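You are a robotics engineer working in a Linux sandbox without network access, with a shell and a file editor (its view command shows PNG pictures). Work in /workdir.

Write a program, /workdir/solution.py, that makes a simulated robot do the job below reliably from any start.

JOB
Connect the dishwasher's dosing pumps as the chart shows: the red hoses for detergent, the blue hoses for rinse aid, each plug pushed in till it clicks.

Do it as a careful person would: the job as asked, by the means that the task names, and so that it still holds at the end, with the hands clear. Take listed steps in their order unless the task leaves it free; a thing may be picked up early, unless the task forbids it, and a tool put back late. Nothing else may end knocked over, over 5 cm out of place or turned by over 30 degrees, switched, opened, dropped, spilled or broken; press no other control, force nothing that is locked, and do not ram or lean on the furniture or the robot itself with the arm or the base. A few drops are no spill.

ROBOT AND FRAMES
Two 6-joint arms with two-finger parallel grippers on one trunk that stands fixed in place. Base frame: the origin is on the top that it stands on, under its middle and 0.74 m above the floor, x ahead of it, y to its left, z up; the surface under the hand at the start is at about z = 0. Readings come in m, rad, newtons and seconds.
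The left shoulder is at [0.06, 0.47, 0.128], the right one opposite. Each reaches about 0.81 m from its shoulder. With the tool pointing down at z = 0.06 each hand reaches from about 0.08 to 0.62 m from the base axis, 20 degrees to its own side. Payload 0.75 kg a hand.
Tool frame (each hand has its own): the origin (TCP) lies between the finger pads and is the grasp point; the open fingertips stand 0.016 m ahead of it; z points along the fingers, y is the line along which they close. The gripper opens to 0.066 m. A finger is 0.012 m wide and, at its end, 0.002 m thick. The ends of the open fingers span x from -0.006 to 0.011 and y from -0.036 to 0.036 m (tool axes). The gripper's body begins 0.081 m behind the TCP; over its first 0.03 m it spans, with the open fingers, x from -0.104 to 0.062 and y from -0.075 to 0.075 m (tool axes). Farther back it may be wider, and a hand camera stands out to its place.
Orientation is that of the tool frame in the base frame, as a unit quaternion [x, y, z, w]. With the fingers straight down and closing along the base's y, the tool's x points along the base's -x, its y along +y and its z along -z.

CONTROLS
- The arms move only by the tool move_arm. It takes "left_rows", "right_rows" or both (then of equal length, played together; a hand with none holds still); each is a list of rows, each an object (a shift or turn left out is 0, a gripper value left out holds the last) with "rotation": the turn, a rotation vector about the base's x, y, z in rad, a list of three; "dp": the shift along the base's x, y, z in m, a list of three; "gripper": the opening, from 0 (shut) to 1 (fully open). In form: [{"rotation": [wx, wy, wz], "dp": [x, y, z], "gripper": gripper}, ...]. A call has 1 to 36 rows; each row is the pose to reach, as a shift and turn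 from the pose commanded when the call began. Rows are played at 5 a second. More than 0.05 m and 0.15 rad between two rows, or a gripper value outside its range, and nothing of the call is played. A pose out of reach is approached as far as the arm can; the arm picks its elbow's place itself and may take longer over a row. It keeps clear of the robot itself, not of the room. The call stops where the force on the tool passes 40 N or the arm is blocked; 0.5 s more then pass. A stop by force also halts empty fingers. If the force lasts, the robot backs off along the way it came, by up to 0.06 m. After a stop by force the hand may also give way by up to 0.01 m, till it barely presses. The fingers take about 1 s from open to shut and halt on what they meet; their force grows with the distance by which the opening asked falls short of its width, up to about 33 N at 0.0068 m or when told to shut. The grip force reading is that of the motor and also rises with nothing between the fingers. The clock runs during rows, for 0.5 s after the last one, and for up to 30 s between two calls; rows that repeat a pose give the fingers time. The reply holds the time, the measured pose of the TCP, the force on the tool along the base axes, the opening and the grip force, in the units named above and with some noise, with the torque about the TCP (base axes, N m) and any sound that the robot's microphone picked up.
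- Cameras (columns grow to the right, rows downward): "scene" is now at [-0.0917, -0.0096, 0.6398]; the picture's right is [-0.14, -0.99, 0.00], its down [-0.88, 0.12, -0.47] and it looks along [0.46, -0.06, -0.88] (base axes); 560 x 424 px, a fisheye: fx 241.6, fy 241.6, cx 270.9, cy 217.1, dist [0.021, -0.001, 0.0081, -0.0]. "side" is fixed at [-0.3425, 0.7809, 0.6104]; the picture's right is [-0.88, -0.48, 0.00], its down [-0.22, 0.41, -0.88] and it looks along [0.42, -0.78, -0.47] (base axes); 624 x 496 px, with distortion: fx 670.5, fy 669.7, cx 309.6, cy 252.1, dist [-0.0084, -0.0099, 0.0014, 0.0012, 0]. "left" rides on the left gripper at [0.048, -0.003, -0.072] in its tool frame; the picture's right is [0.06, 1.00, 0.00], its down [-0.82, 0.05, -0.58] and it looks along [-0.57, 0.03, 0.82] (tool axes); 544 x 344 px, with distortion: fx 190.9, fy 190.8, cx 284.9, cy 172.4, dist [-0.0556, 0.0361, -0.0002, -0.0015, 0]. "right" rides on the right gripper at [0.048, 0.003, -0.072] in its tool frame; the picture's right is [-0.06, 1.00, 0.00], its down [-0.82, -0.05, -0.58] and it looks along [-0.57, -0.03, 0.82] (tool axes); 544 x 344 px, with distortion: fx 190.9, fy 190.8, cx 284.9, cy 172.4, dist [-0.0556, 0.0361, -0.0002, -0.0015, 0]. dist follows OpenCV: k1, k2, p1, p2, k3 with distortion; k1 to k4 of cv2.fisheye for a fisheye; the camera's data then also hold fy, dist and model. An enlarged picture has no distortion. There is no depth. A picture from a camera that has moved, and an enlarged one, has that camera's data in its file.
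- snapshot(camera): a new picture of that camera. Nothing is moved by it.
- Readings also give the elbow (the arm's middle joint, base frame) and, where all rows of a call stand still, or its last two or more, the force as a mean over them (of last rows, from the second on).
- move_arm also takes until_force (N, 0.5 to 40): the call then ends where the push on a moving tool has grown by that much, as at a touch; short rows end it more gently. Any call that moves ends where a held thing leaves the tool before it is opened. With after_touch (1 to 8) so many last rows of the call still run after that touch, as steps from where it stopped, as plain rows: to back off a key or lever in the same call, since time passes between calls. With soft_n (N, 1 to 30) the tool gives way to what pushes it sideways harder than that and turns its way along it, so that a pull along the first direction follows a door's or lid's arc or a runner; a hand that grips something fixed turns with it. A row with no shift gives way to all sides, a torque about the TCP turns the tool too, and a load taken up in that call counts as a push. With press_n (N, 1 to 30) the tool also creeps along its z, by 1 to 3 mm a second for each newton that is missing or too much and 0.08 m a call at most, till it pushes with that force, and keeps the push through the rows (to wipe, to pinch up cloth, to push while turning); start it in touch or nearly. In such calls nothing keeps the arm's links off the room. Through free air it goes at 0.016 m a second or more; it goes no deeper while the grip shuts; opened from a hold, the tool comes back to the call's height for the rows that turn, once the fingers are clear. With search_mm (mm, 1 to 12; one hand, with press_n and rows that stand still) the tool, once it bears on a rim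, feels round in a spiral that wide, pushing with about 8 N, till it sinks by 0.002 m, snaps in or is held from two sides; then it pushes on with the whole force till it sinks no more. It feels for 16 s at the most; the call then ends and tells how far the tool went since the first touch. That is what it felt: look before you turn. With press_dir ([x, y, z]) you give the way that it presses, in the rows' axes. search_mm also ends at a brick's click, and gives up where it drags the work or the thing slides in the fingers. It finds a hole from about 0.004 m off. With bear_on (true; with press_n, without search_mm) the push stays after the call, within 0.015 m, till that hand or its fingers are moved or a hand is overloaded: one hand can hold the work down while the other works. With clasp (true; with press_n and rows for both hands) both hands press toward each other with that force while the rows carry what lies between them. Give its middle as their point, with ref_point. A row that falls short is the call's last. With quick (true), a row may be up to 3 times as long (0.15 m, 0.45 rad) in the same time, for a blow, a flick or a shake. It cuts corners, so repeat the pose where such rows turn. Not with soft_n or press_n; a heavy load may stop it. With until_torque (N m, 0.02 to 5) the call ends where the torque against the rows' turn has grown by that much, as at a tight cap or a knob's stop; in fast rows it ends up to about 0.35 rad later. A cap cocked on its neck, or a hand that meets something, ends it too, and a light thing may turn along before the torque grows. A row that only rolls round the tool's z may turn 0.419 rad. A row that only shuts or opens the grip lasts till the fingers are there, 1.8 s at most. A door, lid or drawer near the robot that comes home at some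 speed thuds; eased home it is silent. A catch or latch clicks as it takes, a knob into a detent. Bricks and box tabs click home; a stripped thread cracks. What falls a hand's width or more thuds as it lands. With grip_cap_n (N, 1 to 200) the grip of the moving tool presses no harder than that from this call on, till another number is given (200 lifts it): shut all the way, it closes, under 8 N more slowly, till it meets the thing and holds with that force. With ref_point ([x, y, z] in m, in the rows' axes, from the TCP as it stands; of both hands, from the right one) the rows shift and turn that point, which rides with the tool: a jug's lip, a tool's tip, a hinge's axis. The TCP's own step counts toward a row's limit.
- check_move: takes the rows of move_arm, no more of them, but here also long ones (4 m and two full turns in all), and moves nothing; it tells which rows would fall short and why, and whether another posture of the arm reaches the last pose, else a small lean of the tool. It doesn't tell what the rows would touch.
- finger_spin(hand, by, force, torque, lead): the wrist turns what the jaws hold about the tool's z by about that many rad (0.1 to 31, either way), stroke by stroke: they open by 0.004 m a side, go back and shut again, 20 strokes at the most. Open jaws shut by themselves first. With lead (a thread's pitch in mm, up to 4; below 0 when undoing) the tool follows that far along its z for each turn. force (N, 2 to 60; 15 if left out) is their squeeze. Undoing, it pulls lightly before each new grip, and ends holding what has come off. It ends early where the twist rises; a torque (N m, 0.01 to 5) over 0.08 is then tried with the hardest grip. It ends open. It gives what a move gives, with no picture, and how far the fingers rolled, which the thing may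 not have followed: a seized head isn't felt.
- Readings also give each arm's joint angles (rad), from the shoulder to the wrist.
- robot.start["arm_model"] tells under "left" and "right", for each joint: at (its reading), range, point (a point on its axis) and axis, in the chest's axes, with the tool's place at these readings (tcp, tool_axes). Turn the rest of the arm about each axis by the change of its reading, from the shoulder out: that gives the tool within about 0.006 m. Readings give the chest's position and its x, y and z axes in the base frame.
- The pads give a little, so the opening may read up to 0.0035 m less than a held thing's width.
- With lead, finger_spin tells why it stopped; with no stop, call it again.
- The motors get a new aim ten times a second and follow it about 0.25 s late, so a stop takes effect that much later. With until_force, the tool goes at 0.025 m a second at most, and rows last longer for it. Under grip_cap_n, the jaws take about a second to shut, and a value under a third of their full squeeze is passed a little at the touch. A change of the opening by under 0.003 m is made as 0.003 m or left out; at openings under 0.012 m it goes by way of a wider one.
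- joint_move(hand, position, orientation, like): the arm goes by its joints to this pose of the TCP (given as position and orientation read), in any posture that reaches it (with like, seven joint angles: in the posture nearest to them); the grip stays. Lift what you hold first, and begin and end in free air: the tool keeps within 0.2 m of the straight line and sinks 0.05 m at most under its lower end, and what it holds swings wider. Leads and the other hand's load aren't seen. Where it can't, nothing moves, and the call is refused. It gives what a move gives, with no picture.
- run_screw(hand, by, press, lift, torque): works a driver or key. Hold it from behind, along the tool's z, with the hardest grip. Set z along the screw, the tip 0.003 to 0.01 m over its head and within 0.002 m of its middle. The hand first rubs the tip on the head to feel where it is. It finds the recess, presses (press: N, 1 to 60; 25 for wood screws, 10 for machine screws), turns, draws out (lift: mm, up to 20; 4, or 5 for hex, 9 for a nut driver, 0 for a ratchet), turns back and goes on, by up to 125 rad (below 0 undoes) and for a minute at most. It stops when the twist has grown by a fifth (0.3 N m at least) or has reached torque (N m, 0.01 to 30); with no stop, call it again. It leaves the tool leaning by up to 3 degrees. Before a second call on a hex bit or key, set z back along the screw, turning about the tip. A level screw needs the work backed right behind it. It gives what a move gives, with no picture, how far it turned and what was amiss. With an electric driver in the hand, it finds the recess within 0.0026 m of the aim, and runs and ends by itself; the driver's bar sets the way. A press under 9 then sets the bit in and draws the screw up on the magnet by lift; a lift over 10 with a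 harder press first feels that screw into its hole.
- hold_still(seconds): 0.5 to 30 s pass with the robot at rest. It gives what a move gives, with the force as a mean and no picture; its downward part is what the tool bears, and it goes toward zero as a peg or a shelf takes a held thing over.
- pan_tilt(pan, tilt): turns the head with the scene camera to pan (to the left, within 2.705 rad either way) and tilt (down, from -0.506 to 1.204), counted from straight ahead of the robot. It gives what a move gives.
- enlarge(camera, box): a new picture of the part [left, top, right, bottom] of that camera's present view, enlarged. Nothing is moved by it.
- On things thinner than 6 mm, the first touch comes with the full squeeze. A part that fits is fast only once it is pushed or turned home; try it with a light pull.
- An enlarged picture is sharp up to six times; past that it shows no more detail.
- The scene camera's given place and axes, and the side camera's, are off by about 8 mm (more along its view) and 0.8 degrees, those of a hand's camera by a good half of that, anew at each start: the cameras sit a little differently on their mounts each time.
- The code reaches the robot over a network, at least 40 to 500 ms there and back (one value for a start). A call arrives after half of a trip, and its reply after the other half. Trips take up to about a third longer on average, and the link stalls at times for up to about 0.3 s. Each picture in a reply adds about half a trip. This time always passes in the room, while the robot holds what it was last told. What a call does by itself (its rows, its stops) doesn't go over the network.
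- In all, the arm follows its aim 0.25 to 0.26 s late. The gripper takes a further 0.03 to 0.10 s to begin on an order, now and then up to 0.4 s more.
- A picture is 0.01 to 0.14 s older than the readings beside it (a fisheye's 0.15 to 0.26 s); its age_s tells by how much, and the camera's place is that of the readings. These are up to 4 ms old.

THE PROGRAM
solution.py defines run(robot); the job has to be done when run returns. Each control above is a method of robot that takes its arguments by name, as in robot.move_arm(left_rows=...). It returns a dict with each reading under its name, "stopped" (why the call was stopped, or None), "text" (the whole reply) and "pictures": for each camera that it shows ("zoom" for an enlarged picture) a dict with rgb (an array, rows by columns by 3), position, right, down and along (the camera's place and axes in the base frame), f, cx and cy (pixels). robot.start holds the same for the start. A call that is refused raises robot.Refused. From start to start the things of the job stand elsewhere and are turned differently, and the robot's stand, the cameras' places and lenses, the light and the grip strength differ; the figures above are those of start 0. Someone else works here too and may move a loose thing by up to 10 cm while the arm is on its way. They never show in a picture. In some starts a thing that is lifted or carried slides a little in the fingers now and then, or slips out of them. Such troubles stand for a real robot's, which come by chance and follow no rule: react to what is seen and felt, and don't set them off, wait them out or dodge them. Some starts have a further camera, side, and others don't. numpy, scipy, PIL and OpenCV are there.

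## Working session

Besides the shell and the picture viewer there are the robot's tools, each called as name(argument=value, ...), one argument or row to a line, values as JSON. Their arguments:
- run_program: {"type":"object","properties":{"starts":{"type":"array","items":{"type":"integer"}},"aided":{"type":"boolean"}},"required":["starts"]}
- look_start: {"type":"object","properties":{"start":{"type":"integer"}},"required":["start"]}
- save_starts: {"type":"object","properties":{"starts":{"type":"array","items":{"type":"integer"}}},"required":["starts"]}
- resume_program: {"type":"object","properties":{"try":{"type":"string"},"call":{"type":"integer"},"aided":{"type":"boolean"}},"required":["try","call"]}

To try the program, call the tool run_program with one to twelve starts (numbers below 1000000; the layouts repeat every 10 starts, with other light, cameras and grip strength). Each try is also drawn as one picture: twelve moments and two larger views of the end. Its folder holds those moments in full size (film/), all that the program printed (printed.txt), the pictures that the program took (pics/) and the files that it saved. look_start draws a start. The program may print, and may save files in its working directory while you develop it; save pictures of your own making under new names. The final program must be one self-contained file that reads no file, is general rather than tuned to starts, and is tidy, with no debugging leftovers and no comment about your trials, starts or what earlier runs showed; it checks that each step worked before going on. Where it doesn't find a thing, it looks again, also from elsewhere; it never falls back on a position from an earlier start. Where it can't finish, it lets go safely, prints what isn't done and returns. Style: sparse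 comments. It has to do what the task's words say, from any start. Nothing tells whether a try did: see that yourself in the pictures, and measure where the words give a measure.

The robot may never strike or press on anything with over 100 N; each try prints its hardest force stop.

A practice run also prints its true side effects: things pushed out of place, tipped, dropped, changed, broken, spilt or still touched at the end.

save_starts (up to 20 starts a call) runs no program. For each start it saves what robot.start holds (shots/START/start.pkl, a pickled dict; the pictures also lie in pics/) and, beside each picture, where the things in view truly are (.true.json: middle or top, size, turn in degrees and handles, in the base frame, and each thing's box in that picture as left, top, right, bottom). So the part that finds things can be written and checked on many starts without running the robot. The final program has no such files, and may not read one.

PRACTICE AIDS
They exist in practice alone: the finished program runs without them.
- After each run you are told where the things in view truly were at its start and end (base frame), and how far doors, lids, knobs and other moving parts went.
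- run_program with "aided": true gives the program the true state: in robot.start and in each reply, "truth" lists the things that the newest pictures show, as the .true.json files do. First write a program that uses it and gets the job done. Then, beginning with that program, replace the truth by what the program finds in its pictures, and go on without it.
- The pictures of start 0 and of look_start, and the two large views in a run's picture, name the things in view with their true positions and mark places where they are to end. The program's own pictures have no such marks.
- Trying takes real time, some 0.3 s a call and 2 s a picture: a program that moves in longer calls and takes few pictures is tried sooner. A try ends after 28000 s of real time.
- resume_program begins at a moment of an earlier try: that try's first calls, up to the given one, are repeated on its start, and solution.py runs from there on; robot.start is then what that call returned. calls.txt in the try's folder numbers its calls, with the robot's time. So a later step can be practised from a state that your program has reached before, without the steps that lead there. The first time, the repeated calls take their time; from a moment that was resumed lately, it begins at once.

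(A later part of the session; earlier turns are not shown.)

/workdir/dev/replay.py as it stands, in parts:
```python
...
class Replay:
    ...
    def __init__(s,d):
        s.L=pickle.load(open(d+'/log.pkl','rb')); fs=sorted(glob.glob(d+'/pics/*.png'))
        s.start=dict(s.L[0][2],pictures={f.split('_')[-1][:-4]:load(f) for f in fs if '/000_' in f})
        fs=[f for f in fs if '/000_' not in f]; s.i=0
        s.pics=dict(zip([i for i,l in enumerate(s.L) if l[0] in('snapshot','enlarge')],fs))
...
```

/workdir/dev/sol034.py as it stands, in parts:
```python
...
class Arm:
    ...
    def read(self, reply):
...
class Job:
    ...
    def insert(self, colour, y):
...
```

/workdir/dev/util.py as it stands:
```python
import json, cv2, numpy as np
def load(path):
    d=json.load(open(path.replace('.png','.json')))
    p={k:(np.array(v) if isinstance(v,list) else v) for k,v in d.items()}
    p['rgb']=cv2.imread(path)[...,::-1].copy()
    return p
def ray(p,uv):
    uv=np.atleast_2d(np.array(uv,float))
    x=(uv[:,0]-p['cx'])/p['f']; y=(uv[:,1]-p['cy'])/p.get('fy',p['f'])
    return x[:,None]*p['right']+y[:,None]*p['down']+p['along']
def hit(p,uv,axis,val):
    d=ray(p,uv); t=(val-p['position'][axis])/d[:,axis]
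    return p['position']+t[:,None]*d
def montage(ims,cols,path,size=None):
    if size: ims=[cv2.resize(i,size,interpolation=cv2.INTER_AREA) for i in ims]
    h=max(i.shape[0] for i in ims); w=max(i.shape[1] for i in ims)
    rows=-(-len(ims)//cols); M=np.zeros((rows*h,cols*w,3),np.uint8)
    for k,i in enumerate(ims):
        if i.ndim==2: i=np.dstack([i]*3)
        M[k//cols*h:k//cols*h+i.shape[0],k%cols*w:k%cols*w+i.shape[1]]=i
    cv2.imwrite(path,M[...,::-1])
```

run_program(
  starts=[210,211,212,213,214,215,216,217,218,219,225,235],
)

```text
start 210: the program ran to its end; ended at 655 s after 430 calls; force stops 0; side effects: none; picture: runs/035_start210/film.png
truly, at the start (base frame, m): red hose middle [0.1, 0.283, 0.004]; red hose plug middle [0.201, 0.345, 0.007], turned -76.0 degrees; red hose plug middle [0.218, 0.275, 0.007], turned -76.0 degrees; red hose middle [0.081, 0.16, 0.004]; red hose plug middle [0.199, 0.17, 0.007], turned -103.0 degrees; red hose plug middle [0.183, 0.1, 0.007], turned -103.0 degrees; blue hose middle [0.122, -0.278, 0.004]; blue hose plug middle [0.24, -0.293, 0.007], turned -115.0 degrees; blue hose plug middle [0.209, -0.359, 0.007], turned -115.0 degrees; blue hose middle [0.134, 0.043, 0.004]; blue hose plug middle [0.25, 0.071, 0.007], turned -94.0 degrees; blue hose plug middle [0.244, -0.001, 0.007], turned -94.0 degrees
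truly, at the end (base frame, m): red hose middle [0.18, 0.284, 0.022]; red hose plug middle [0.29, 0.35, 0.04], turned -89.0 degrees; red hose plug middle [0.29, 0.219, 0.04], turned -90.0 degrees; red hose middle [0.179, 0.108, 0.024]; red hose plug middle [0.29, 0.165, 0.04], turned -90.0 degrees; red hose plug middle [0.29, 0.05, 0.04], turned -90.0 degrees; blue hose middle [0.185, -0.218, 0.021]; blue hose plug middle [0.29, -0.125, 0.04], turned -88.0 degrees; blue hose plug middle [0.29, -0.31, 0.04], turned -91.0 degrees; blue hose middle [0.183, -0.095, 0.025]; blue hose plug middle [0.29, -0.01, 0.04], turned -89.0 degrees; blue hose plug middle [0.29, -0.179, 0.04], turned -90.0 degrees
All eight plugs are clicked in as the chart shows.

start 211: the program ran to its end; ended at 540 s after 449 calls; force stops 0; side effects: none; picture: runs/035_start211/film.png
truly, at the start (base frame, m): red hose middle [0.086, 0.285, 0.004]; red hose plug middle [0.185, 0.352, 0.007], turned -73.0 degrees; red hose plug middle [0.205, 0.283, 0.007], turned -73.0 degrees; red hose middle [0.084, 0.116, 0.004]; red hose plug middle [0.197, 0.154, 0.007], turned -89.0 degrees; red hose plug middle [0.198, 0.082, 0.007], turned -89.0 degrees; blue hose middle [0.129, -0.284, 0.004]; blue hose plug middle [0.242, -0.247, 0.007], turned -90.0 degrees; blue hose plug middle [0.243, -0.319, 0.007], turned -90.0 degrees; blue hose middle [0.09, -0.118, 0.004]; blue hose plug middle [0.171, -0.031, 0.007], turned -60.0 degrees; blue hose plug middle [0.207, -0.094, 0.007], turned -60.0 degrees
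truly, at the end (base frame, m): red hose middle [0.18, 0.285, 0.022]; red hose plug middle [0.29, 0.35, 0.04], turned -90.0 degrees; red hose plug middle [0.29, 0.219, 0.04], turned -91.0 degrees; red hose middle [0.179, 0.109, 0.022]; red hose plug middle [0.289, 0.165, 0.04], turned -91.0 degrees; red hose plug middle [0.29, 0.05, 0.04], turned -91.0 degrees; blue hose middle [0.184, -0.217, 0.026]; blue hose plug middle [0.29, -0.125, 0.04], turned -89.0 degrees; blue hose plug middle [0.29, -0.31, 0.04], turned -91.0 degrees; blue hose middle [0.183, -0.095, 0.021]; blue hose plug middle [0.29, -0.01, 0.04], turned -90.0 degrees; blue hose plug middle [0.29, -0.179, 0.04], turned -90.0 degrees
All eight plugs are clicked in as the chart shows.

start 212: the program ran to its end; ended at 615 s after 452 calls; force stops 0; side effects: none; picture: runs/035_start212/film.png
truly, at the start (base frame, m): red hose middle [-0.013, 0.224, 0.004]; red hose plug middle [0.091, 0.282, 0.007], turned -79.0 degrees; red hose plug middle [0.106, 0.211, 0.007], turned -79.0 degrees; red hose middle [0.041, 0.108, 0.004]; red hose plug middle [0.16, 0.104, 0.007], turned -110.0 degrees; red hose plug middle [0.136, 0.036, 0.007], turned -110.0 degrees; blue hose middle [0.056, -0.276, 0.004]; blue hose plug middle [0.159, -0.218, 0.007], turned -78.0 degrees; blue hose plug middle [0.174, -0.288, 0.007], turned -78.0 degrees; blue hose middle [0.112, -0.107, 0.004]; blue hose plug middle [0.216, -0.049, 0.007], turned -79.0 degrees; blue hose plug middle [0.23, -0.119, 0.007], turned -79.0 degrees
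truly, at the end (base frame, m): red hose middle [0.18, 0.284, 0.022]; red hose plug middle [0.29, 0.35, 0.04], turned -90.0 degrees; red hose plug middle [0.29, 0.219, 0.04], turned -90.0 degrees; red hose middle [0.179, 0.108, 0.022]; red hose plug middle [0.29, 0.165, 0.04], turned -90.0 degrees; red hose plug middle [0.29, 0.05, 0.04], turned -91.0 degrees; blue hose middle [0.184, -0.217, 0.024]; blue hose plug middle [0.29, -0.125, 0.04], turned -90.0 degrees; blue hose plug middle [0.29, -0.31, 0.04], turned -91.0 degrees; blue hose middle [0.183, -0.094, 0.021]; blue hose plug middle [0.29, -0.01, 0.04], turned -90.0 degrees; blue hose plug middle [0.29, -0.179, 0.04], turned -91.0 degrees
All eight plugs are clicked in as the chart shows.

start 213: the program ran to its end; ended at 528 s after 402 calls; force stops 0; side effects: none; picture: runs/035_start213/film.png
truly, at the start (base frame, m): red hose middle [0.049, 0.284, 0.004]; red hose plug middle [0.168, 0.278, 0.007], turned -110.0 degrees; red hose plug middle [0.143, 0.21, 0.007], turned -110.0 degrees; red hose middle [0.097, 0.172, 0.004]; red hose plug middle [0.215, 0.162, 0.007], turned -113.0 degrees; red hose plug middle [0.187, 0.095, 0.007], turned -113.0 degrees; blue hose middle [0.046, -0.292, 0.004]; blue hose plug middle [0.159, -0.255, 0.007], turned -90.0 degrees; blue hose plug middle [0.159, -0.327, 0.007], turned -90.0 degrees; blue hose middle [0.135, -0.101, 0.004]; blue hose plug middle [0.252, -0.126, 0.007], turned -120.0 degrees; blue hose plug middle [0.216, -0.188, 0.007], turned -120.0 degrees
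truly, at the end (base frame, m): red hose middle [0.18, 0.284, 0.022]; red hose plug middle [0.29, 0.35, 0.04], turned -89.0 degrees; red hose plug middle [0.29, 0.219, 0.04], turned -90.0 degrees; red hose middle [0.179, 0.108, 0.023]; red hose plug middle [0.29, 0.165, 0.04], turned -90.0 degrees; red hose plug middle [0.29, 0.05, 0.04], turned -91.0 degrees; blue hose middle [0.184, -0.216, 0.025]; blue hose plug middle [0.29, -0.125, 0.04], turned -90.0 degrees; blue hose plug middle [0.29, -0.309, 0.04], turned -92.0 degrees; blue hose middle [0.183, -0.094, 0.021]; blue hose plug middle [0.29, -0.01, 0.04], turned -90.0 degrees; blue hose plug middle [0.29, -0.179, 0.04], turned -91.0 degrees
All eight plugs are clicked in as the chart shows.

start 214: the program ran to its end; ended at 669 s after 533 calls; force stops 0; side effects: none; picture: runs/035_start214/film.png
truly, at the start (base frame, m): red hose middle [0.005, 0.281, 0.004]; red hose plug middle [0.124, 0.274, 0.007], turned -111.0 degrees; red hose plug middle [0.098, 0.207, 0.007], turned -111.0 degrees; red hose middle [0.1, 0.099, 0.004]; red hose plug middle [0.214, 0.067, 0.007], turned -123.0 degrees; red hose plug middle [0.175, 0.007, 0.007], turned -123.0 degrees; blue hose middle [0.059, -0.285, 0.004]; blue hose plug middle [0.173, -0.253, 0.007], turned -92.0 degrees; blue hose plug middle [0.171, -0.324, 0.007], turned -92.0 degrees; blue hose middle [0.136, -0.059, 0.004]; blue hose plug middle [0.254, -0.045, 0.007], turned -101.0 degrees; blue hose plug middle [0.24, -0.116, 0.007], turned -101.0 degrees
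truly, at the end (base frame, m): red hose middle [0.18, 0.284, 0.022]; red hose plug middle [0.29, 0.35, 0.04], turned -90.0 degrees; red hose plug middle [0.29, 0.219, 0.04], turned -90.0 degrees; red hose middle [0.179, 0.11, 0.022]; red hose plug middle [0.29, 0.166, 0.04], turned -91.0 degrees; red hose plug middle [0.29, 0.051, 0.04], turned -91.0 degrees; blue hose middle [0.184, -0.217, 0.026]; blue hose plug middle [0.29, -0.125, 0.04], turned -90.0 degrees; blue hose plug middle [0.29, -0.31, 0.04], turned -90.0 degrees; blue hose middle [0.183, -0.095, 0.021]; blue hose plug middle [0.29, -0.01, 0.04], turned -89.0 degrees; blue hose plug middle [0.29, -0.179, 0.04], turned -90.0 degrees
All eight plugs are clicked in as the chart shows.

start 215: the program ran to its end; ended at 523 s after 420 calls; force stops 0; side effects: none; picture: runs/035_start215/film.png
truly, at the start (base frame, m): red hose middle [0.128, 0.206, 0.004]; red hose plug middle [0.225, 0.274, 0.007], turned -73.0 degrees; red hose plug middle [0.247, 0.205, 0.007], turned -73.0 degrees; red hose middle [0.143, 0.081, 0.004]; red hose plug middle [0.259, 0.105, 0.007], turned -96.0 degrees; red hose plug middle [0.252, 0.033, 0.007], turned -96.0 degrees; blue hose middle [0.053, -0.204, 0.006]; blue hose plug middle [0.159, -0.24, 0.01], turned 84.0 degrees; blue hose plug middle [0.143, -0.26, 0.01], turned 42.0 degrees; blue hose middle [0.141, -0.073, 0.004]; blue hose plug middle [0.249, -0.016, 0.007], turned -77.0 degrees; blue hose plug middle [0.254, -0.083, 0.007], turned -76.0 degrees
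truly, at the end (base frame, m): red hose middle [0.18, 0.284, 0.022]; red hose plug middle [0.29, 0.35, 0.04], turned -90.0 degrees; red hose plug middle [0.29, 0.219, 0.04], turned -90.0 degrees; red hose middle [0.179, 0.108, 0.022]; red hose plug middle [0.29, 0.165, 0.04], turned -90.0 degrees; red hose plug middle [0.29, 0.05, 0.04], turned -90.0 degrees; blue hose middle [0.184, -0.217, 0.03]; blue hose plug middle [0.29, -0.31, 0.04], turned 88.0 degrees; blue hose plug middle [0.29, -0.125, 0.04], turned 91.0 degrees; blue hose middle [0.183, -0.095, 0.023]; blue hose plug middle [0.29, -0.011, 0.04], turned -88.0 degrees; blue hose plug middle [0.29, -0.179, 0.04], turned -90.0 degrees
All eight plugs are clicked in as the chart shows.

start 216: the program ran to its end; ended at 760 s after 460 calls; force stops 0; side effects: none; picture: runs/035_start216/film.png
truly, at the start (base frame, m): red hose middle [0.009, 0.241, 0.004]; red hose plug middle [0.081, 0.336, 0.007], turned -55.0 degrees; red hose plug middle [0.123, 0.277, 0.007], turned -54.0 degrees; red hose middle [0.044, 0.098, 0.004]; red hose plug middle [0.143, 0.164, 0.007], turned -74.0 degrees; red hose plug middle [0.163, 0.094, 0.007], turned -74.0 degrees; blue hose middle [0.04, -0.304, 0.004]; blue hose plug middle [0.156, -0.276, 0.007], turned -94.0 degrees; blue hose plug middle [0.151, -0.348, 0.007], turned -94.0 degrees; blue hose middle [0.062, -0.146, 0.004]; blue hose plug middle [0.134, -0.051, 0.007], turned -55.0 degrees; blue hose plug middle [0.175, -0.11, 0.007], turned -55.0 degrees
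truly, at the end (base frame, m): red hose middle [0.13, 0.286, 0.022]; red hose plug middle [0.24, 0.35, 0.04], turned -90.0 degrees; red hose plug middle [0.24, 0.22, 0.04], turned -91.0 degrees; red hose middle [0.129, 0.109, 0.022]; red hose plug middle [0.24, 0.165, 0.04], turned -90.0 degrees; red hose plug middle [0.24, 0.05, 0.04], turned -91.0 degrees; blue hose middle [0.134, -0.217, 0.026]; blue hose plug middle [0.24, -0.125, 0.04], turned -89.0 degrees; blue hose plug middle [0.24, -0.31, 0.04], turned -91.0 degrees; blue hose middle [0.133, -0.094, 0.021]; blue hose plug middle [0.24, -0.01, 0.04], turned -90.0 degrees; blue hose plug middle [0.24, -0.179, 0.04], turned -91.0 degrees
All eight plugs are clicked in as the chart shows.

start 217: the program ran to its end; ended at 682 s after 427 calls; force stops 0; side effects: none; picture: runs/035_start217/film.png
truly, at the start (base frame, m): red hose middle [0.124, 0.293, 0.004]; red hose plug middle [0.208, 0.377, 0.007], turned -62.0 degrees; red hose plug middle [0.241, 0.313, 0.007], turned -62.0 degrees; red hose middle [0.151, 0.112, 0.004]; red hose plug middle [0.269, 0.118, 0.007], turned -105.0 degrees; red hose plug middle [0.251, 0.049, 0.007], turned -105.0 degrees; blue hose middle [0.06, -0.273, 0.004]; blue hose plug middle [0.175, -0.241, 0.007], turned -92.0 degrees; blue hose plug middle [0.172, -0.313, 0.007], turned -92.0 degrees; blue hose middle [0.112, -0.095, 0.004]; blue hose plug middle [0.23, -0.102, 0.007], turned -111.0 degrees; blue hose plug middle [0.204, -0.169, 0.007], turned -111.0 degrees
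truly, at the end (base frame, m): red hose middle [0.18, 0.285, 0.023]; red hose plug middle [0.29, 0.35, 0.04], turned -90.0 degrees; red hose plug middle [0.29, 0.219, 0.04], turned -90.0 degrees; red hose middle [0.179, 0.108, 0.022]; red hose plug middle [0.29, 0.165, 0.04], turned -91.0 degrees; red hose plug middle [0.29, 0.05, 0.04], turned -90.0 degrees; blue hose middle [0.184, -0.217, 0.025]; blue hose plug middle [0.29, -0.125, 0.04], turned -90.0 degrees; blue hose plug middle [0.29, -0.31, 0.04], turned -90.0 degrees; blue hose middle [0.183, -0.096, 0.021]; blue hose plug middle [0.29, -0.011, 0.04], turned -88.0 degrees; blue hose plug middle [0.29, -0.179, 0.04], turned -90.0 degrees
All eight plugs are clicked in as the chart shows.

start 218: the program ran to its end; ended at 640 s after 425 calls; force stops 0; side effects: none; picture: runs/035_start218/film.png
truly, at the start (base frame, m): red hose middle [0.138, 0.248, 0.004]; red hose plug middle [0.221, 0.333, 0.007], turned -62.0 degrees; red hose plug middle [0.255, 0.27, 0.007], turned -62.0 degrees; red hose middle [0.153, 0.115, 0.004]; red hose plug middle [0.257, 0.172, 0.007], turned -79.0 degrees; red hose plug middle [0.271, 0.101, 0.007], turned -79.0 degrees; blue hose middle [0.098, -0.284, 0.004]; blue hose plug middle [0.216, -0.272, 0.007], turned -102.0 degrees; blue hose plug middle [0.201, -0.343, 0.007], turned -102.0 degrees; blue hose middle [0.075, -0.117, 0.004]; blue hose plug middle [0.183, -0.068, 0.007], turned -83.0 degrees; blue hose plug middle [0.191, -0.14, 0.007], turned -83.0 degrees
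truly, at the end (base frame, m): red hose middle [0.18, 0.285, 0.022]; red hose plug middle [0.29, 0.35, 0.04], turned -90.0 degrees; red hose plug middle [0.29, 0.219, 0.04], turned -91.0 degrees; red hose middle [0.179, 0.107, 0.022]; red hose plug middle [0.29, 0.165, 0.04], turned -90.0 degrees; red hose plug middle [0.29, 0.05, 0.04], turned -90.0 degrees; blue hose middle [0.184, -0.217, 0.025]; blue hose plug middle [0.29, -0.125, 0.04], turned -90.0 degrees; blue hose plug middle [0.29, -0.31, 0.04], turned -90.0 degrees; blue hose middle [0.184, -0.095, 0.021]; blue hose plug middle [0.29, -0.01, 0.04], turned -90.0 degrees; blue hose plug middle [0.29, -0.179, 0.04], turned -90.0 degrees
All eight plugs are clicked in as the chart shows.

start 219: the program ran to its end; ended at 627 s after 425 calls; force stops 0; side effects: none; picture: runs/035_start219/film.png
truly, at the start (base frame, m): red hose middle [-0.023, 0.197, 0.004]; red hose plug middle [0.067, 0.284, 0.007], turned -62.0 degrees; red hose plug middle [0.094, 0.202, 0.008], turned -66.0 degrees; red hose middle [0.117, 0.205, 0.004]; red hose plug middle [0.236, 0.208, 0.007], turned -106.0 degrees; red hose plug middle [0.216, 0.139, 0.007], turned -106.0 degrees; blue hose middle [0.075, -0.23, 0.004]; blue hose plug middle [0.187, -0.19, 0.007], turned -88.0 degrees; blue hose plug middle [0.189, -0.262, 0.007], turned -88.0 degrees; blue hose middle [0.135, -0.072, 0.004]; blue hose plug middle [0.236, -0.009, 0.007], turned -76.0 degrees; blue hose plug middle [0.254, -0.079, 0.007], turned -76.0 degrees
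truly, at the end (base frame, m): red hose middle [0.18, 0.285, 0.022]; red hose plug middle [0.29, 0.35, 0.04], turned -90.0 degrees; red hose plug middle [0.29, 0.219, 0.04], turned -90.0 degrees; red hose middle [0.179, 0.109, 0.022]; red hose plug middle [0.29, 0.165, 0.04], turned -90.0 degrees; red hose plug middle [0.29, 0.051, 0.04], turned -92.0 degrees; blue hose middle [0.185, -0.217, 0.021]; blue hose plug middle [0.29, -0.125, 0.04], turned -89.0 degrees; blue hose plug middle [0.29, -0.31, 0.04], turned -91.0 degrees; blue hose middle [0.183, -0.094, 0.025]; blue hose plug middle [0.29, -0.01, 0.04], turned -90.0 degrees; blue hose plug middle [0.29, -0.179, 0.04], turned -90.0 degrees
All eight plugs are clicked in as the chart shows.

start 225: the program ran to its end; ended at 612 s after 426 calls; force stops 0; side effects: none; picture: runs/035_start225/film.png
truly, at the start (base frame, m): red hose middle [0.128, 0.206, 0.004]; red hose plug middle [0.225, 0.274, 0.007], turned -73.0 degrees; red hose plug middle [0.247, 0.205, 0.007], turned -73.0 degrees; red hose middle [0.143, 0.081, 0.004]; red hose plug middle [0.26, 0.105, 0.007], turned -96.0 degrees; red hose plug middle [0.252, 0.033, 0.007], turned -96.0 degrees; blue hose middle [0.053, -0.204, 0.006]; blue hose plug middle [0.158, -0.24, 0.01], turned 84.0 degrees; blue hose plug middle [0.143, -0.26, 0.01], turned 42.0 degrees; blue hose middle [0.141, -0.073, 0.004]; blue hose plug middle [0.249, -0.016, 0.007], turned -77.0 degrees; blue hose plug middle [0.254, -0.084, 0.007], turned -76.0 degrees
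truly, at the end (base frame, m): red hose middle [0.18, 0.284, 0.022]; red hose plug middle [0.29, 0.35, 0.04], turned -89.0 degrees; red hose plug middle [0.29, 0.219, 0.04], turned -90.0 degrees; red hose middle [0.179, 0.108, 0.022]; red hose plug middle [0.29, 0.165, 0.04], turned -91.0 degrees; red hose plug middle [0.29, 0.05, 0.04], turned -90.0 degrees; blue hose middle [0.184, -0.218, 0.03]; blue hose plug middle [0.29, -0.31, 0.04], turned 89.0 degrees; blue hose plug middle [0.29, -0.125, 0.04], turned 91.0 degrees; blue hose middle [0.183, -0.094, 0.023]; blue hose plug middle [0.29, -0.01, 0.04], turned -89.0 degrees; blue hose plug middle [0.29, -0.179, 0.04], turned -90.0 degrees
All eight plugs are clicked in as the chart shows.

start 235: the program ran to its end; ended at 693 s after 423 calls; force stops 0; side effects: none; picture: runs/035_start235/film.png
truly, at the start (base frame, m): red hose middle [0.128, 0.206, 0.004]; red hose plug middle [0.225, 0.274, 0.007], turned -73.0 degrees; red hose plug middle [0.247, 0.205, 0.007], turned -73.0 degrees; red hose middle [0.143, 0.081, 0.004]; red hose plug middle [0.259, 0.105, 0.007], turned -96.0 degrees; red hose plug middle [0.252, 0.033, 0.007], turned -96.0 degrees; blue hose middle [0.053, -0.204, 0.006]; blue hose plug middle [0.159, -0.24, 0.01], turned 84.0 degrees; blue hose plug middle [0.143, -0.26, 0.01], turned 42.0 degrees; blue hose middle [0.141, -0.073, 0.004]; blue hose plug middle [0.249, -0.016, 0.007], turned -77.0 degrees; blue hose plug middle [0.254, -0.083, 0.007], turned -76.0 degrees
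truly, at the end (base frame, m): red hose middle [0.18, 0.285, 0.022]; red hose plug middle [0.29, 0.35, 0.04], turned -89.0 degrees; red hose plug middle [0.29, 0.219, 0.04], turned -91.0 degrees; red hose middle [0.179, 0.109, 0.022]; red hose plug middle [0.29, 0.165, 0.04], turned -91.0 degrees; red hose plug middle [0.29, 0.05, 0.04], turned -91.0 degrees; blue hose middle [0.184, -0.217, 0.03]; blue hose plug middle [0.29, -0.31, 0.04], turned 90.0 degrees; blue hose plug middle [0.29, -0.125, 0.04], turned 90.0 degrees; blue hose middle [0.183, -0.095, 0.022]; blue hose plug middle [0.29, -0.01, 0.04], turned -89.0 degrees; blue hose plug middle [0.29, -0.179, 0.04], turned -90.0 degrees
All eight plugs are clicked in as the chart shows.
```

View /workdir/runs/035_start214/film.png

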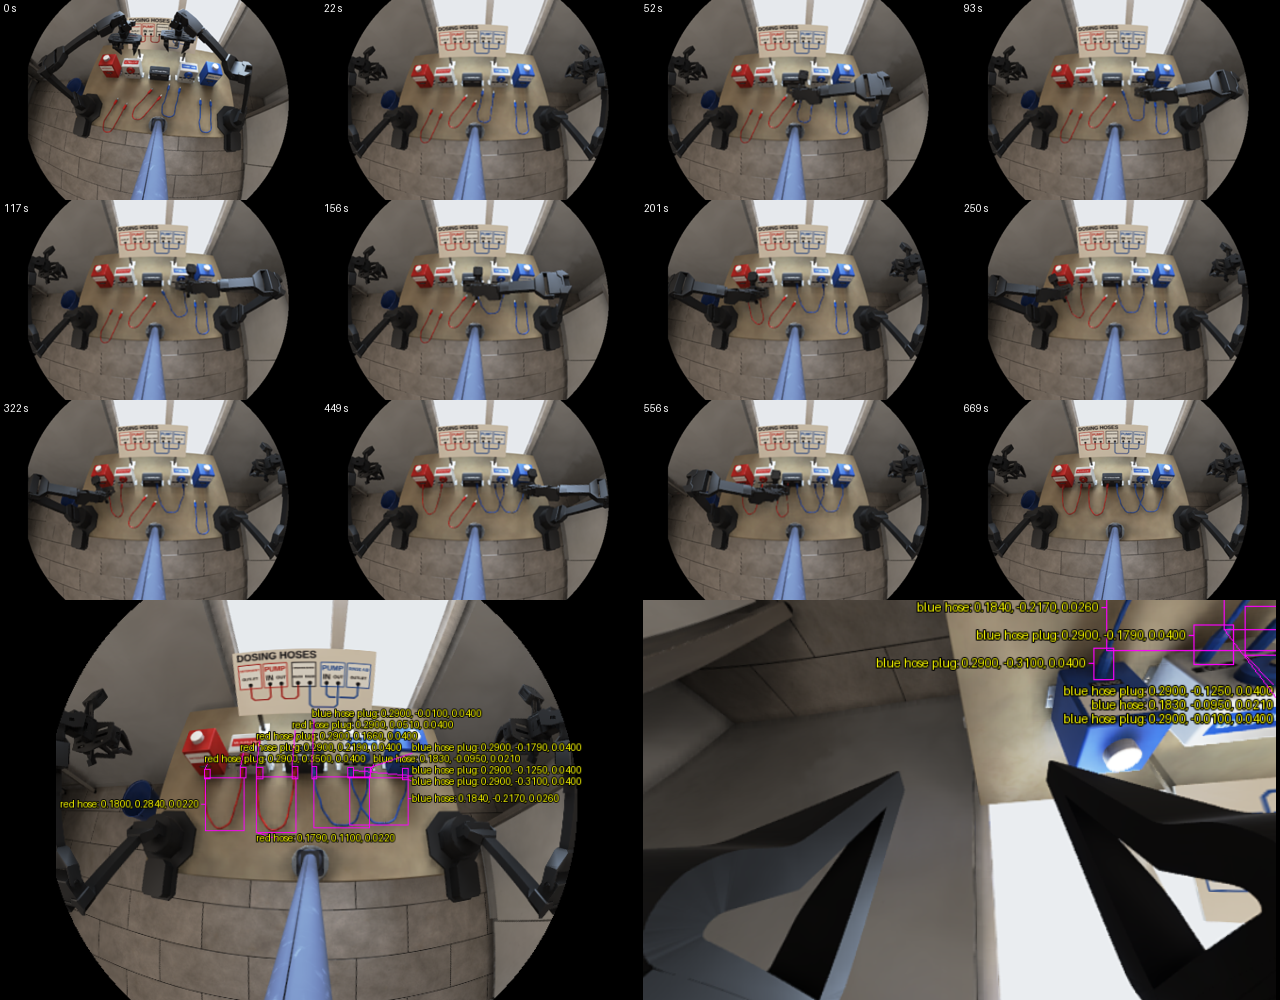

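```bash
cd /workdir && ls runs/035_start214/pics | head -20; ls runs/035_start214/pics | wc -l; for d in runs/034_* runs/035_*; do python3 - "$d" <<'E'
import sys,re
d=sys.argv[1]
L=[l.split() for l in open(d+'/calls.txt')]
names=[l[3] for l in L if len(l)>3]
print(d, len(names), {n:names.count(n) for n in sorted(set(names))})
E
done; cat dev/m.py
```

```text
000_left.json
000_left.png
000_right.json
000_right.png
000_scene.json
000_scene.png
000_side.json
000_side.png
005_scene.json
005_scene.png
006_zoom.json
006_zoom.png
007_zoom.json
007_zoom.png
009_left.json
009_left.png
010_zoom.json
010_zoom.png
013_left.json
013_left.png
264
runs/034_start200 450 {'check_move': 34, 'enlarge': 108, 'move_arm': 300, 'pan_tilt': 1, 'snapshot': 7}
runs/034_start201 458 {'check_move': 33, 'enlarge': 110, 'move_arm': 307, 'pan_tilt': 1, 'snapshot': 7}
runs/034_start202 414 {'check_move': 25, 'enlarge': 100, 'move_arm': 281, 'pan_tilt': 1, 'snapshot': 7}
runs/034_start203 400 {'check_move': 24, 'enlarge': 100, 'move_arm': 268, 'pan_tilt': 1, 'snapshot': 7}
runs/034_start204 446 {'check_move': 24, 'enlarge': 104, 'move_arm': 310, 'pan_tilt': 1, 'snapshot': 7}
runs/034_start205 463 {'check_move': 24, 'enlarge': 104, 'move_arm': 327, 'pan_tilt': 1, 'snapshot': 7}
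runs/034_start206 421 {'check_move': 29, 'enlarge': 100, 'move_arm': 284, 'pan_tilt': 1, 'snapshot': 7}
runs/034_start207 432 {'check_move': 27, 'enlarge': 100, 'move_arm': 297, 'pan_tilt': 1, 'snapshot': 7}
runs/034_start208 412 {'check_move': 24, 'enlarge': 100, 'move_arm': 280, 'pan_tilt': 1, 'snapshot': 7}
runs/034_start209 466 {'check_move': 27, 'enlarge': 108, 'move_arm': 323, 'pan_tilt': 1, 'snapshot': 7}
runs/035_start210 430 {'check_move': 32, 'enlarge': 100, 'move_arm': 290, 'pan_tilt': 1, 'snapshot': 7}
runs/035_start211 449 {'check_move': 31, 'enlarge': 109, 'move_arm': 301, 'pan_tilt': 1, 'snapshot': 7}
runs/035_start212 452 {'check_move': 25, 'enlarge': 106, 'move_arm': 313, 'pan_tilt': 1, 'snapshot': 7}
runs/035_start213 402 {'check_move': 24, 'enlarge': 100, 'move_arm': 270, 'pan_tilt': 1, 'snapshot': 7}
runs/035_start214 533 {'check_move': 32, 'enlarge': 121, 'move_arm': 372, 'pan_tilt': 1, 'snapshot': 7}
runs/035_start215 420 {'check_move': 26, 'enlarge': 105, 'move_arm': 281, 'pan_tilt': 1, 'snapshot': 7}
runs/035_start216 460 {'check_move': 31, 'enlarge': 108, 'move_arm': 313, 'pan_tilt': 1, 'snapshot': 7}
runs/035_start217 427 {'check_move': 27, 'enlarge': 100, 'move_arm': 292, 'pan_tilt': 1, 'snapshot': 7}
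runs/035_start218 425 {'check_move': 28, 'enlarge': 104, 'move_arm': 285, 'pan_tilt': 1, 'snapshot': 7}
runs/035_start219 425 {'check_move': 26, 'enlarge': 102, 'move_arm': 289, 'pan_tilt': 1, 'snapshot': 7}
runs/035_start225 426 {'check_move': 24, 'enlarge': 100, 'move_arm': 294, 'pan_tilt': 1, 'snapshot': 7}
runs/035_start235 423 {'check_move': 24, 'enlarge': 100, 'move_arm': 291, 'pan_tilt': 1, 'snapshot': 7}
import sys,glob; sys.path.insert(0,'dev')
from util import *
fs=[]; d=None
for a in sys.argv[2:]:
    if '_start' in a: d='runs/'+a; continue
    if '-' in a and a[0].isdigit():
        lo,hi=map(int,a.split('-')); fs+=[f for f in sorted(glob.glob(d+'/ov_*.jpg')) if lo<=int(f[-7:-4])<=hi]
    elif a[0]=='p': fs+=sorted(glob.glob(d+'/plan_*.jpg')) if a=='p' else glob.glob(d+f'/plan_{int(a[1:]):03d}.jpg')
    elif a[0]=='r': fs+=glob.glob(d+f'/pics/{int(a[1:]):03d}_*.png')
    else: fs+=glob.glob(d+f'/ov_{int(a):03d}.jpg')
ims=[]
for f in fs:
    im=cv2.imread(f)[...,::-1]
    if 'plan' in f: im=cv2.resize(im[:400,80:920],None,fx=0.65,fy=0.65,interpolation=cv2.INTER_AREA)
    im=np.ascontiguousarray(im); cv2.putText(im,f.split('start')[1].replace('.jpg',''),(4,14),0,0.5,(255,255,0)); ims.append(im)
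montage(ims,int(sys.argv[1]),'pics/a.png')
```

```bash
cd /workdir && python3 - <<'E'
import sys,glob,os; sys.path.insert(0,'dev')
from util import *
d='runs/035_start214'
T={int(l.split()[0]):float(l.split()[1]) for l in open(d+'/calls.txt')}
fs=sorted(glob.glob(d+'/pics/*.png'))
ims=[]
import json
print(len(fs)); print([os.path.basename(f) for f in fs][40:90])
print(open(fs[50].replace('.png','.json')).read()[:600])
E
```

```text
132
['125_zoom.png', '126_zoom.png', '153_zoom.png', '154_zoom.png', '158_zoom.png', '160_zoom.png', '164_zoom.png', '169_zoom.png', '170_zoom.png', '172_zoom.png', '173_zoom.png', '204_zoom.png', '205_zoom.png', '209_zoom.png', '212_zoom.png', '218_zoom.png', '219_zoom.png', '223_zoom.png', '225_zoom.png', '231_zoom.png', '232_zoom.png', '246_zoom.png', '248_zoom.png', '251_zoom.png', '255_zoom.png', '261_zoom.png', '265_zoom.png', '266_zoom.png', '269_zoom.png', '270_zoom.png', '296_zoom.png', '297_zoom.png', '300_zoom.png', '302_zoom.png', '307_zoom.png', '310_zoom.png', '311_zoom.png', '313_zoom.png', '314_zoom.png', '341_zoom.png', '342_zoom.png', '346_zoom.png', '348_zoom.png', '351_zoom.png', '354_zoom.png', '355_zoom.png', '357_zoom.png', '358_zoom.png', '383_zoom.png', '384_zoom.png']
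{"position": [0.1706, 0.2138, 0.0884], "right": [-0.1525, 0.9848, -0.0837], "down": [0.4096, 0.14, 0.9015], "along": [0.8994, 0.1032, -0.4247], "f": 443.7, "cx": 267.0, "cy": 96.1, "age_s": 0.032}
```

```bash
cd /workdir && cat > dev/mm.py <<'E'
import sys,glob,os; sys.path.insert(0,'dev')
from util import *
d='runs/'+sys.argv[1]; lo,hi=int(sys.argv[2]),int(sys.argv[3]); cols=int(sys.argv[4])
T={int(l.split()[0]):float(l.split()[1]) for l in open(d+'/calls.txt')}
ims=[]
for f in sorted(glob.glob(d+'/pics/*.png')):
    n=int(os.path.basename(f)[:3])
    if lo<=n<=hi:
        im=cv2.imread(f)[...,::-1]
        s=min(250/im.shape[1],170/im.shape[0]); im=np.ascontiguousarray(cv2.resize(im,None,fx=s,fy=s,interpolation=cv2.INTER_AREA))
        cv2.putText(im,str(n),(4,14),0,0.5,(255,255,0)); ims.append(im)
montage(ims,cols,'pics/a.png')
E
python3 dev/mm.py 035_start214 153 297 6
```

```text
(no output)
```

View /workdir/pics/a.png

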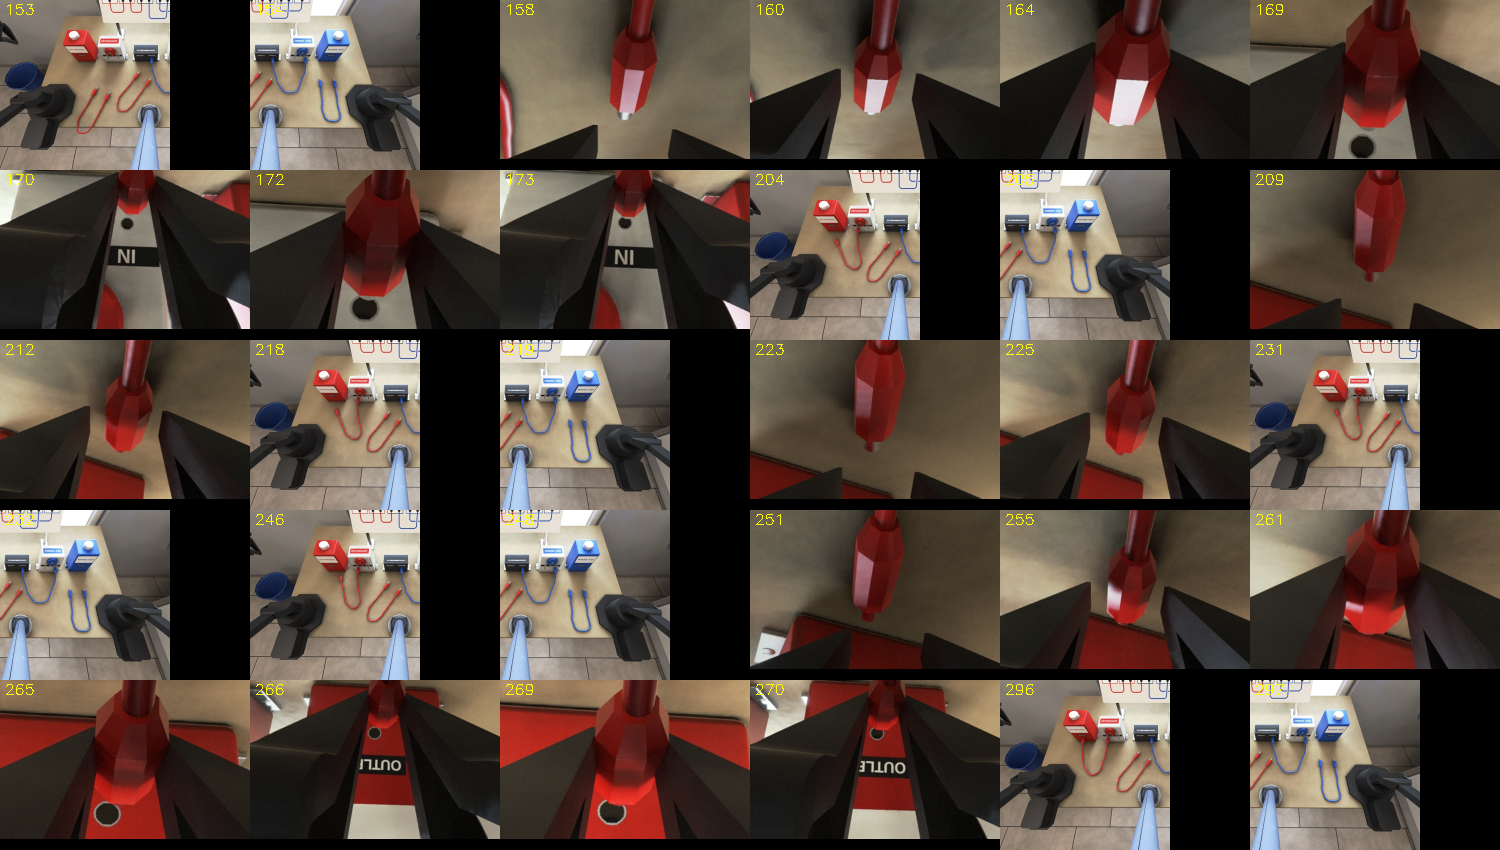

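```bash
cd /workdir && cat > dev/seq.py <<'E'
import sys,glob,os,json
for d in sorted(glob.glob('runs/034_*')+glob.glob('runs/035_*')):
    s='';
    for f in sorted(glob.glob(d+'/pics/*_zoom.json')):
        j=json.load(open(f)); n=int(os.path.basename(f)[:3])
        if j['position'][2]>0.5:
            if not s.endswith(') '): s+=f' |({n}) '
        else: s+='.'
    print(d[5:],s.replace(') ',')'))
E
python3 dev/seq.py
```

```text
034_start200  |(6)...... |(32)....... |(85)....... |(133)....... |(181)....... |(224)......... |(286).... |(309)....... |(356)....... |(402)....... |(444)................ |(495)
034_start201  |(6)...... |(32)....... |(83)....... |(136)....... |(185)....... |(235)........ |(281)....... |(329)....... |(371)....... |(414)....... |(454)................ |(502)
034_start202  |(6)...... |(32)....... |(88)....... |(144)....... |(190)....... |(235)....... |(286)....... |(326)....... |(368)....... |(411)................ |(458)
034_start203  |(6)...... |(32)....... |(81)....... |(134)....... |(179)....... |(223)....... |(266)....... |(311)....... |(352)....... |(393)................ |(441)
034_start204  |(6)...... |(32)....... |(82)....... |(133)....... |(182)....... |(229)....... |(278)....... |(324)....... |(370)....... |(418).................... |(488)
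034_start205  |(6)...... |(32)....... |(85)......... |(157)....... |(206)......... |(273)....... |(317)....... |(365)....... |(415)....... |(457)................ |(506)
034_start206  |(6)...... |(32)....... |(85)....... |(130)....... |(180)....... |(224)....... |(268)....... |(314)....... |(366)....... |(415)................ |(461)
034_start207  |(6)...... |(32)....... |(87)....... |(137)....... |(186)....... |(237)....... |(286)....... |(330)....... |(378)....... |(423)................ |(474)
034_start208  |(6)...... |(34)....... |(83)....... |(135)....... |(176)....... |(223)....... |(270)....... |(321)....... |(365)....... |(408)................ |(459)
034_start209  |(6)...... |(32)....... |(82)....... |(134)....... |(184)............. |(266)....... |(311)....... |(357)....... |(398)....... |(460)................ |(508)
035_start210  |(6)...... |(34)....... |(99)....... |(147)....... |(194)....... |(238)....... |(287)....... |(333)....... |(377)....... |(424)................ |(476)
035_start211  |(6)...... |(32)....... |(79)....... |(126)....... |(173)... |(192)....... |(239)....... |(288)....... |(334)....... |(379)....... |(422).................... |(491)
035_start212  |(6)...... |(32)....... |(81)....... |(132)....... |(177)....... |(221)....... |(271)......... |(334)....... |(382)....... |(427).................... |(496)
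035_start213  |(6)...... |(32)....... |(84)....... |(132)....... |(178)....... |(222)....... |(268)....... |(313)....... |(355)....... |(399)................ |(445)
035_start214  |(6)...... |(32)... |(54)....... |(104)....... |(153)....... |(204).. |(218).. |(231)....... |(296)....... |(341)....... |(383)......... |(456)....... |(504).................... |(578)
035_start215  |(6)...... |(32)....... |(80)....... |(128)....... |(172)....... |(217)... |(236)....... |(280)....... |(329)....... |(371)....... |(414)................ |(462)
035_start216  |(6)...... |(34)....... |(86)......... |(155)....... |(205).... |(228)....... |(275)....... |(317)....... |(366)....... |(413)....... |(459)................ |(508)
035_start217  |(6)...... |(34)....... |(84)....... |(133)....... |(179)....... |(230)....... |(275)....... |(323)....... |(371)....... |(418)................ |(473)
035_start218  |(6)...... |(33)....... |(85)....... |(135)....... |(177)....... |(222)....... |(265)....... |(314).. |(330)....... |(372)....... |(419)................ |(468)
035_start219  |(6)...... |(32)....... |(83)....... |(132)....... |(184)....... |(233)....... |(278)....... |(325)....... |(368)....... |(422)................ |(470)
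035_start225  |(6)...... |(32)....... |(85)....... |(138)....... |(188)....... |(235)....... |(283)....... |(331)....... |(378)....... |(421)................ |(472)
035_start235  |(6)...... |(34)....... |(85)....... |(139)....... |(188)....... |(236)....... |(283)....... |(325)....... |(373)....... |(419)................ |(469)
```

```bash
cd /workdir && python3 - <<'E'
import sys,glob,os; sys.path.insert(0,'dev')
from util import *
ims=[]
for d,lo,hi in (('034_start200',286,310),('035_start211',173,193),('035_start214',32,55),('035_start215',217,237),('035_start216',205,229),('035_start218',314,331)):
    row=[]
    for f in sorted(glob.glob('runs/'+d+'/pics/*.png')):
        n=int(os.path.basename(f)[:3])
        if lo<=n<=hi+1:
            im=cv2.imread(f)[...,::-1]
            s=min(210/im.shape[1],190/im.shape[0]); im=np.ascontiguousarray(cv2.resize(im,None,fx=s,fy=s,interpolation=cv2.INTER_AREA))
            cv2.putText(im,d[-3:]+' '+str(n),(4,14),0,0.5,(255,0,255),2); row.append(im)
    row=row[:8]+[np.zeros((10,10,3),np.uint8)]*(8-len(row))
    ims+=row
montage(ims,8,'pics/a.png')
E
```

```text
(no output)
```

View /workdir/pics/a.png

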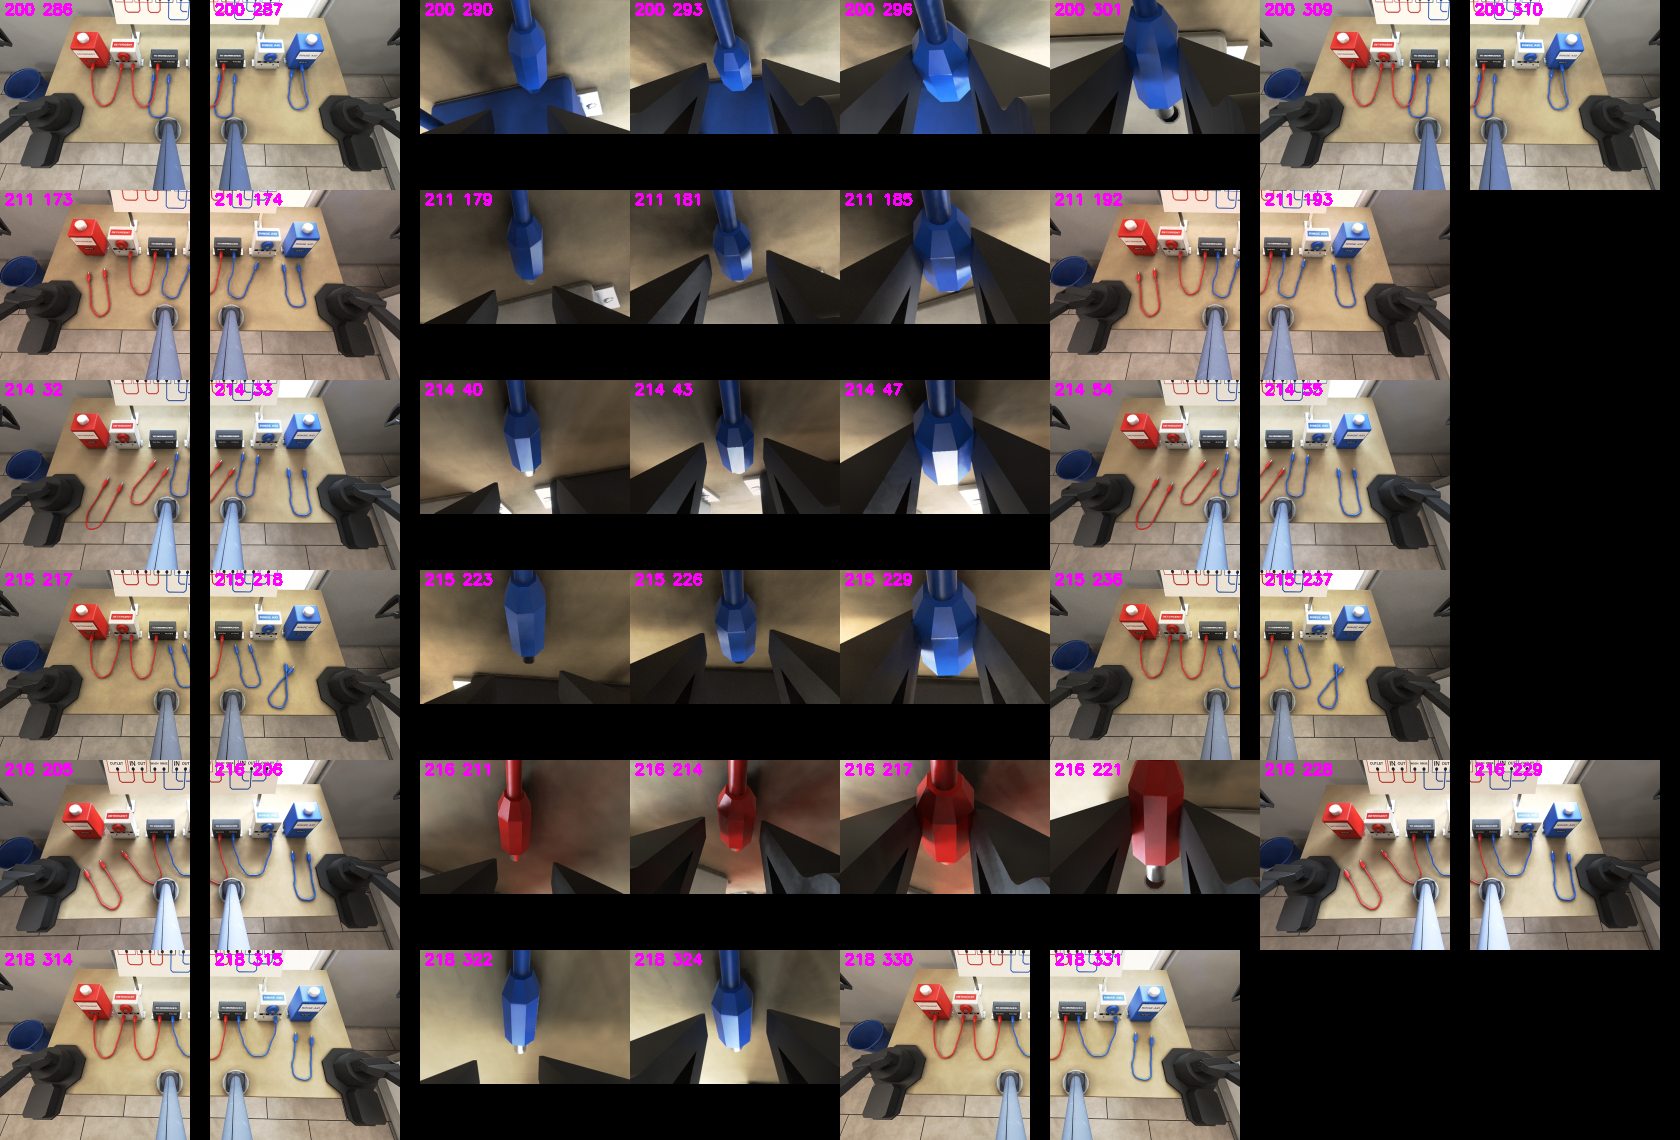

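```bash
cd /workdir && cmp solution.py runs/035_start235/solution.py && cmp solution.py runs/034_start200/solution.py && echo same && python3 - <<'E'
import sys,glob,os; sys.path.insert(0,'dev')
from util import *
ims=[]
for f in sorted(glob.glob('runs/035_start211/pics/*.png')):
    n=int(os.path.basename(f)[:3])
    if 424<=n<=468:
        im=cv2.imread(f)[...,::-1]
        s=380/im.shape[1]; im=np.ascontiguousarray(cv2.resize(im,None,fx=s,fy=s,interpolation=cv2.INTER_AREA))
        cv2.putText(im,str(n),(4,14),0,0.5,(255,0,255),2); ims.append(im)
montage(ims[:12],4,'pics/a.png')
E
```

```text
same
```

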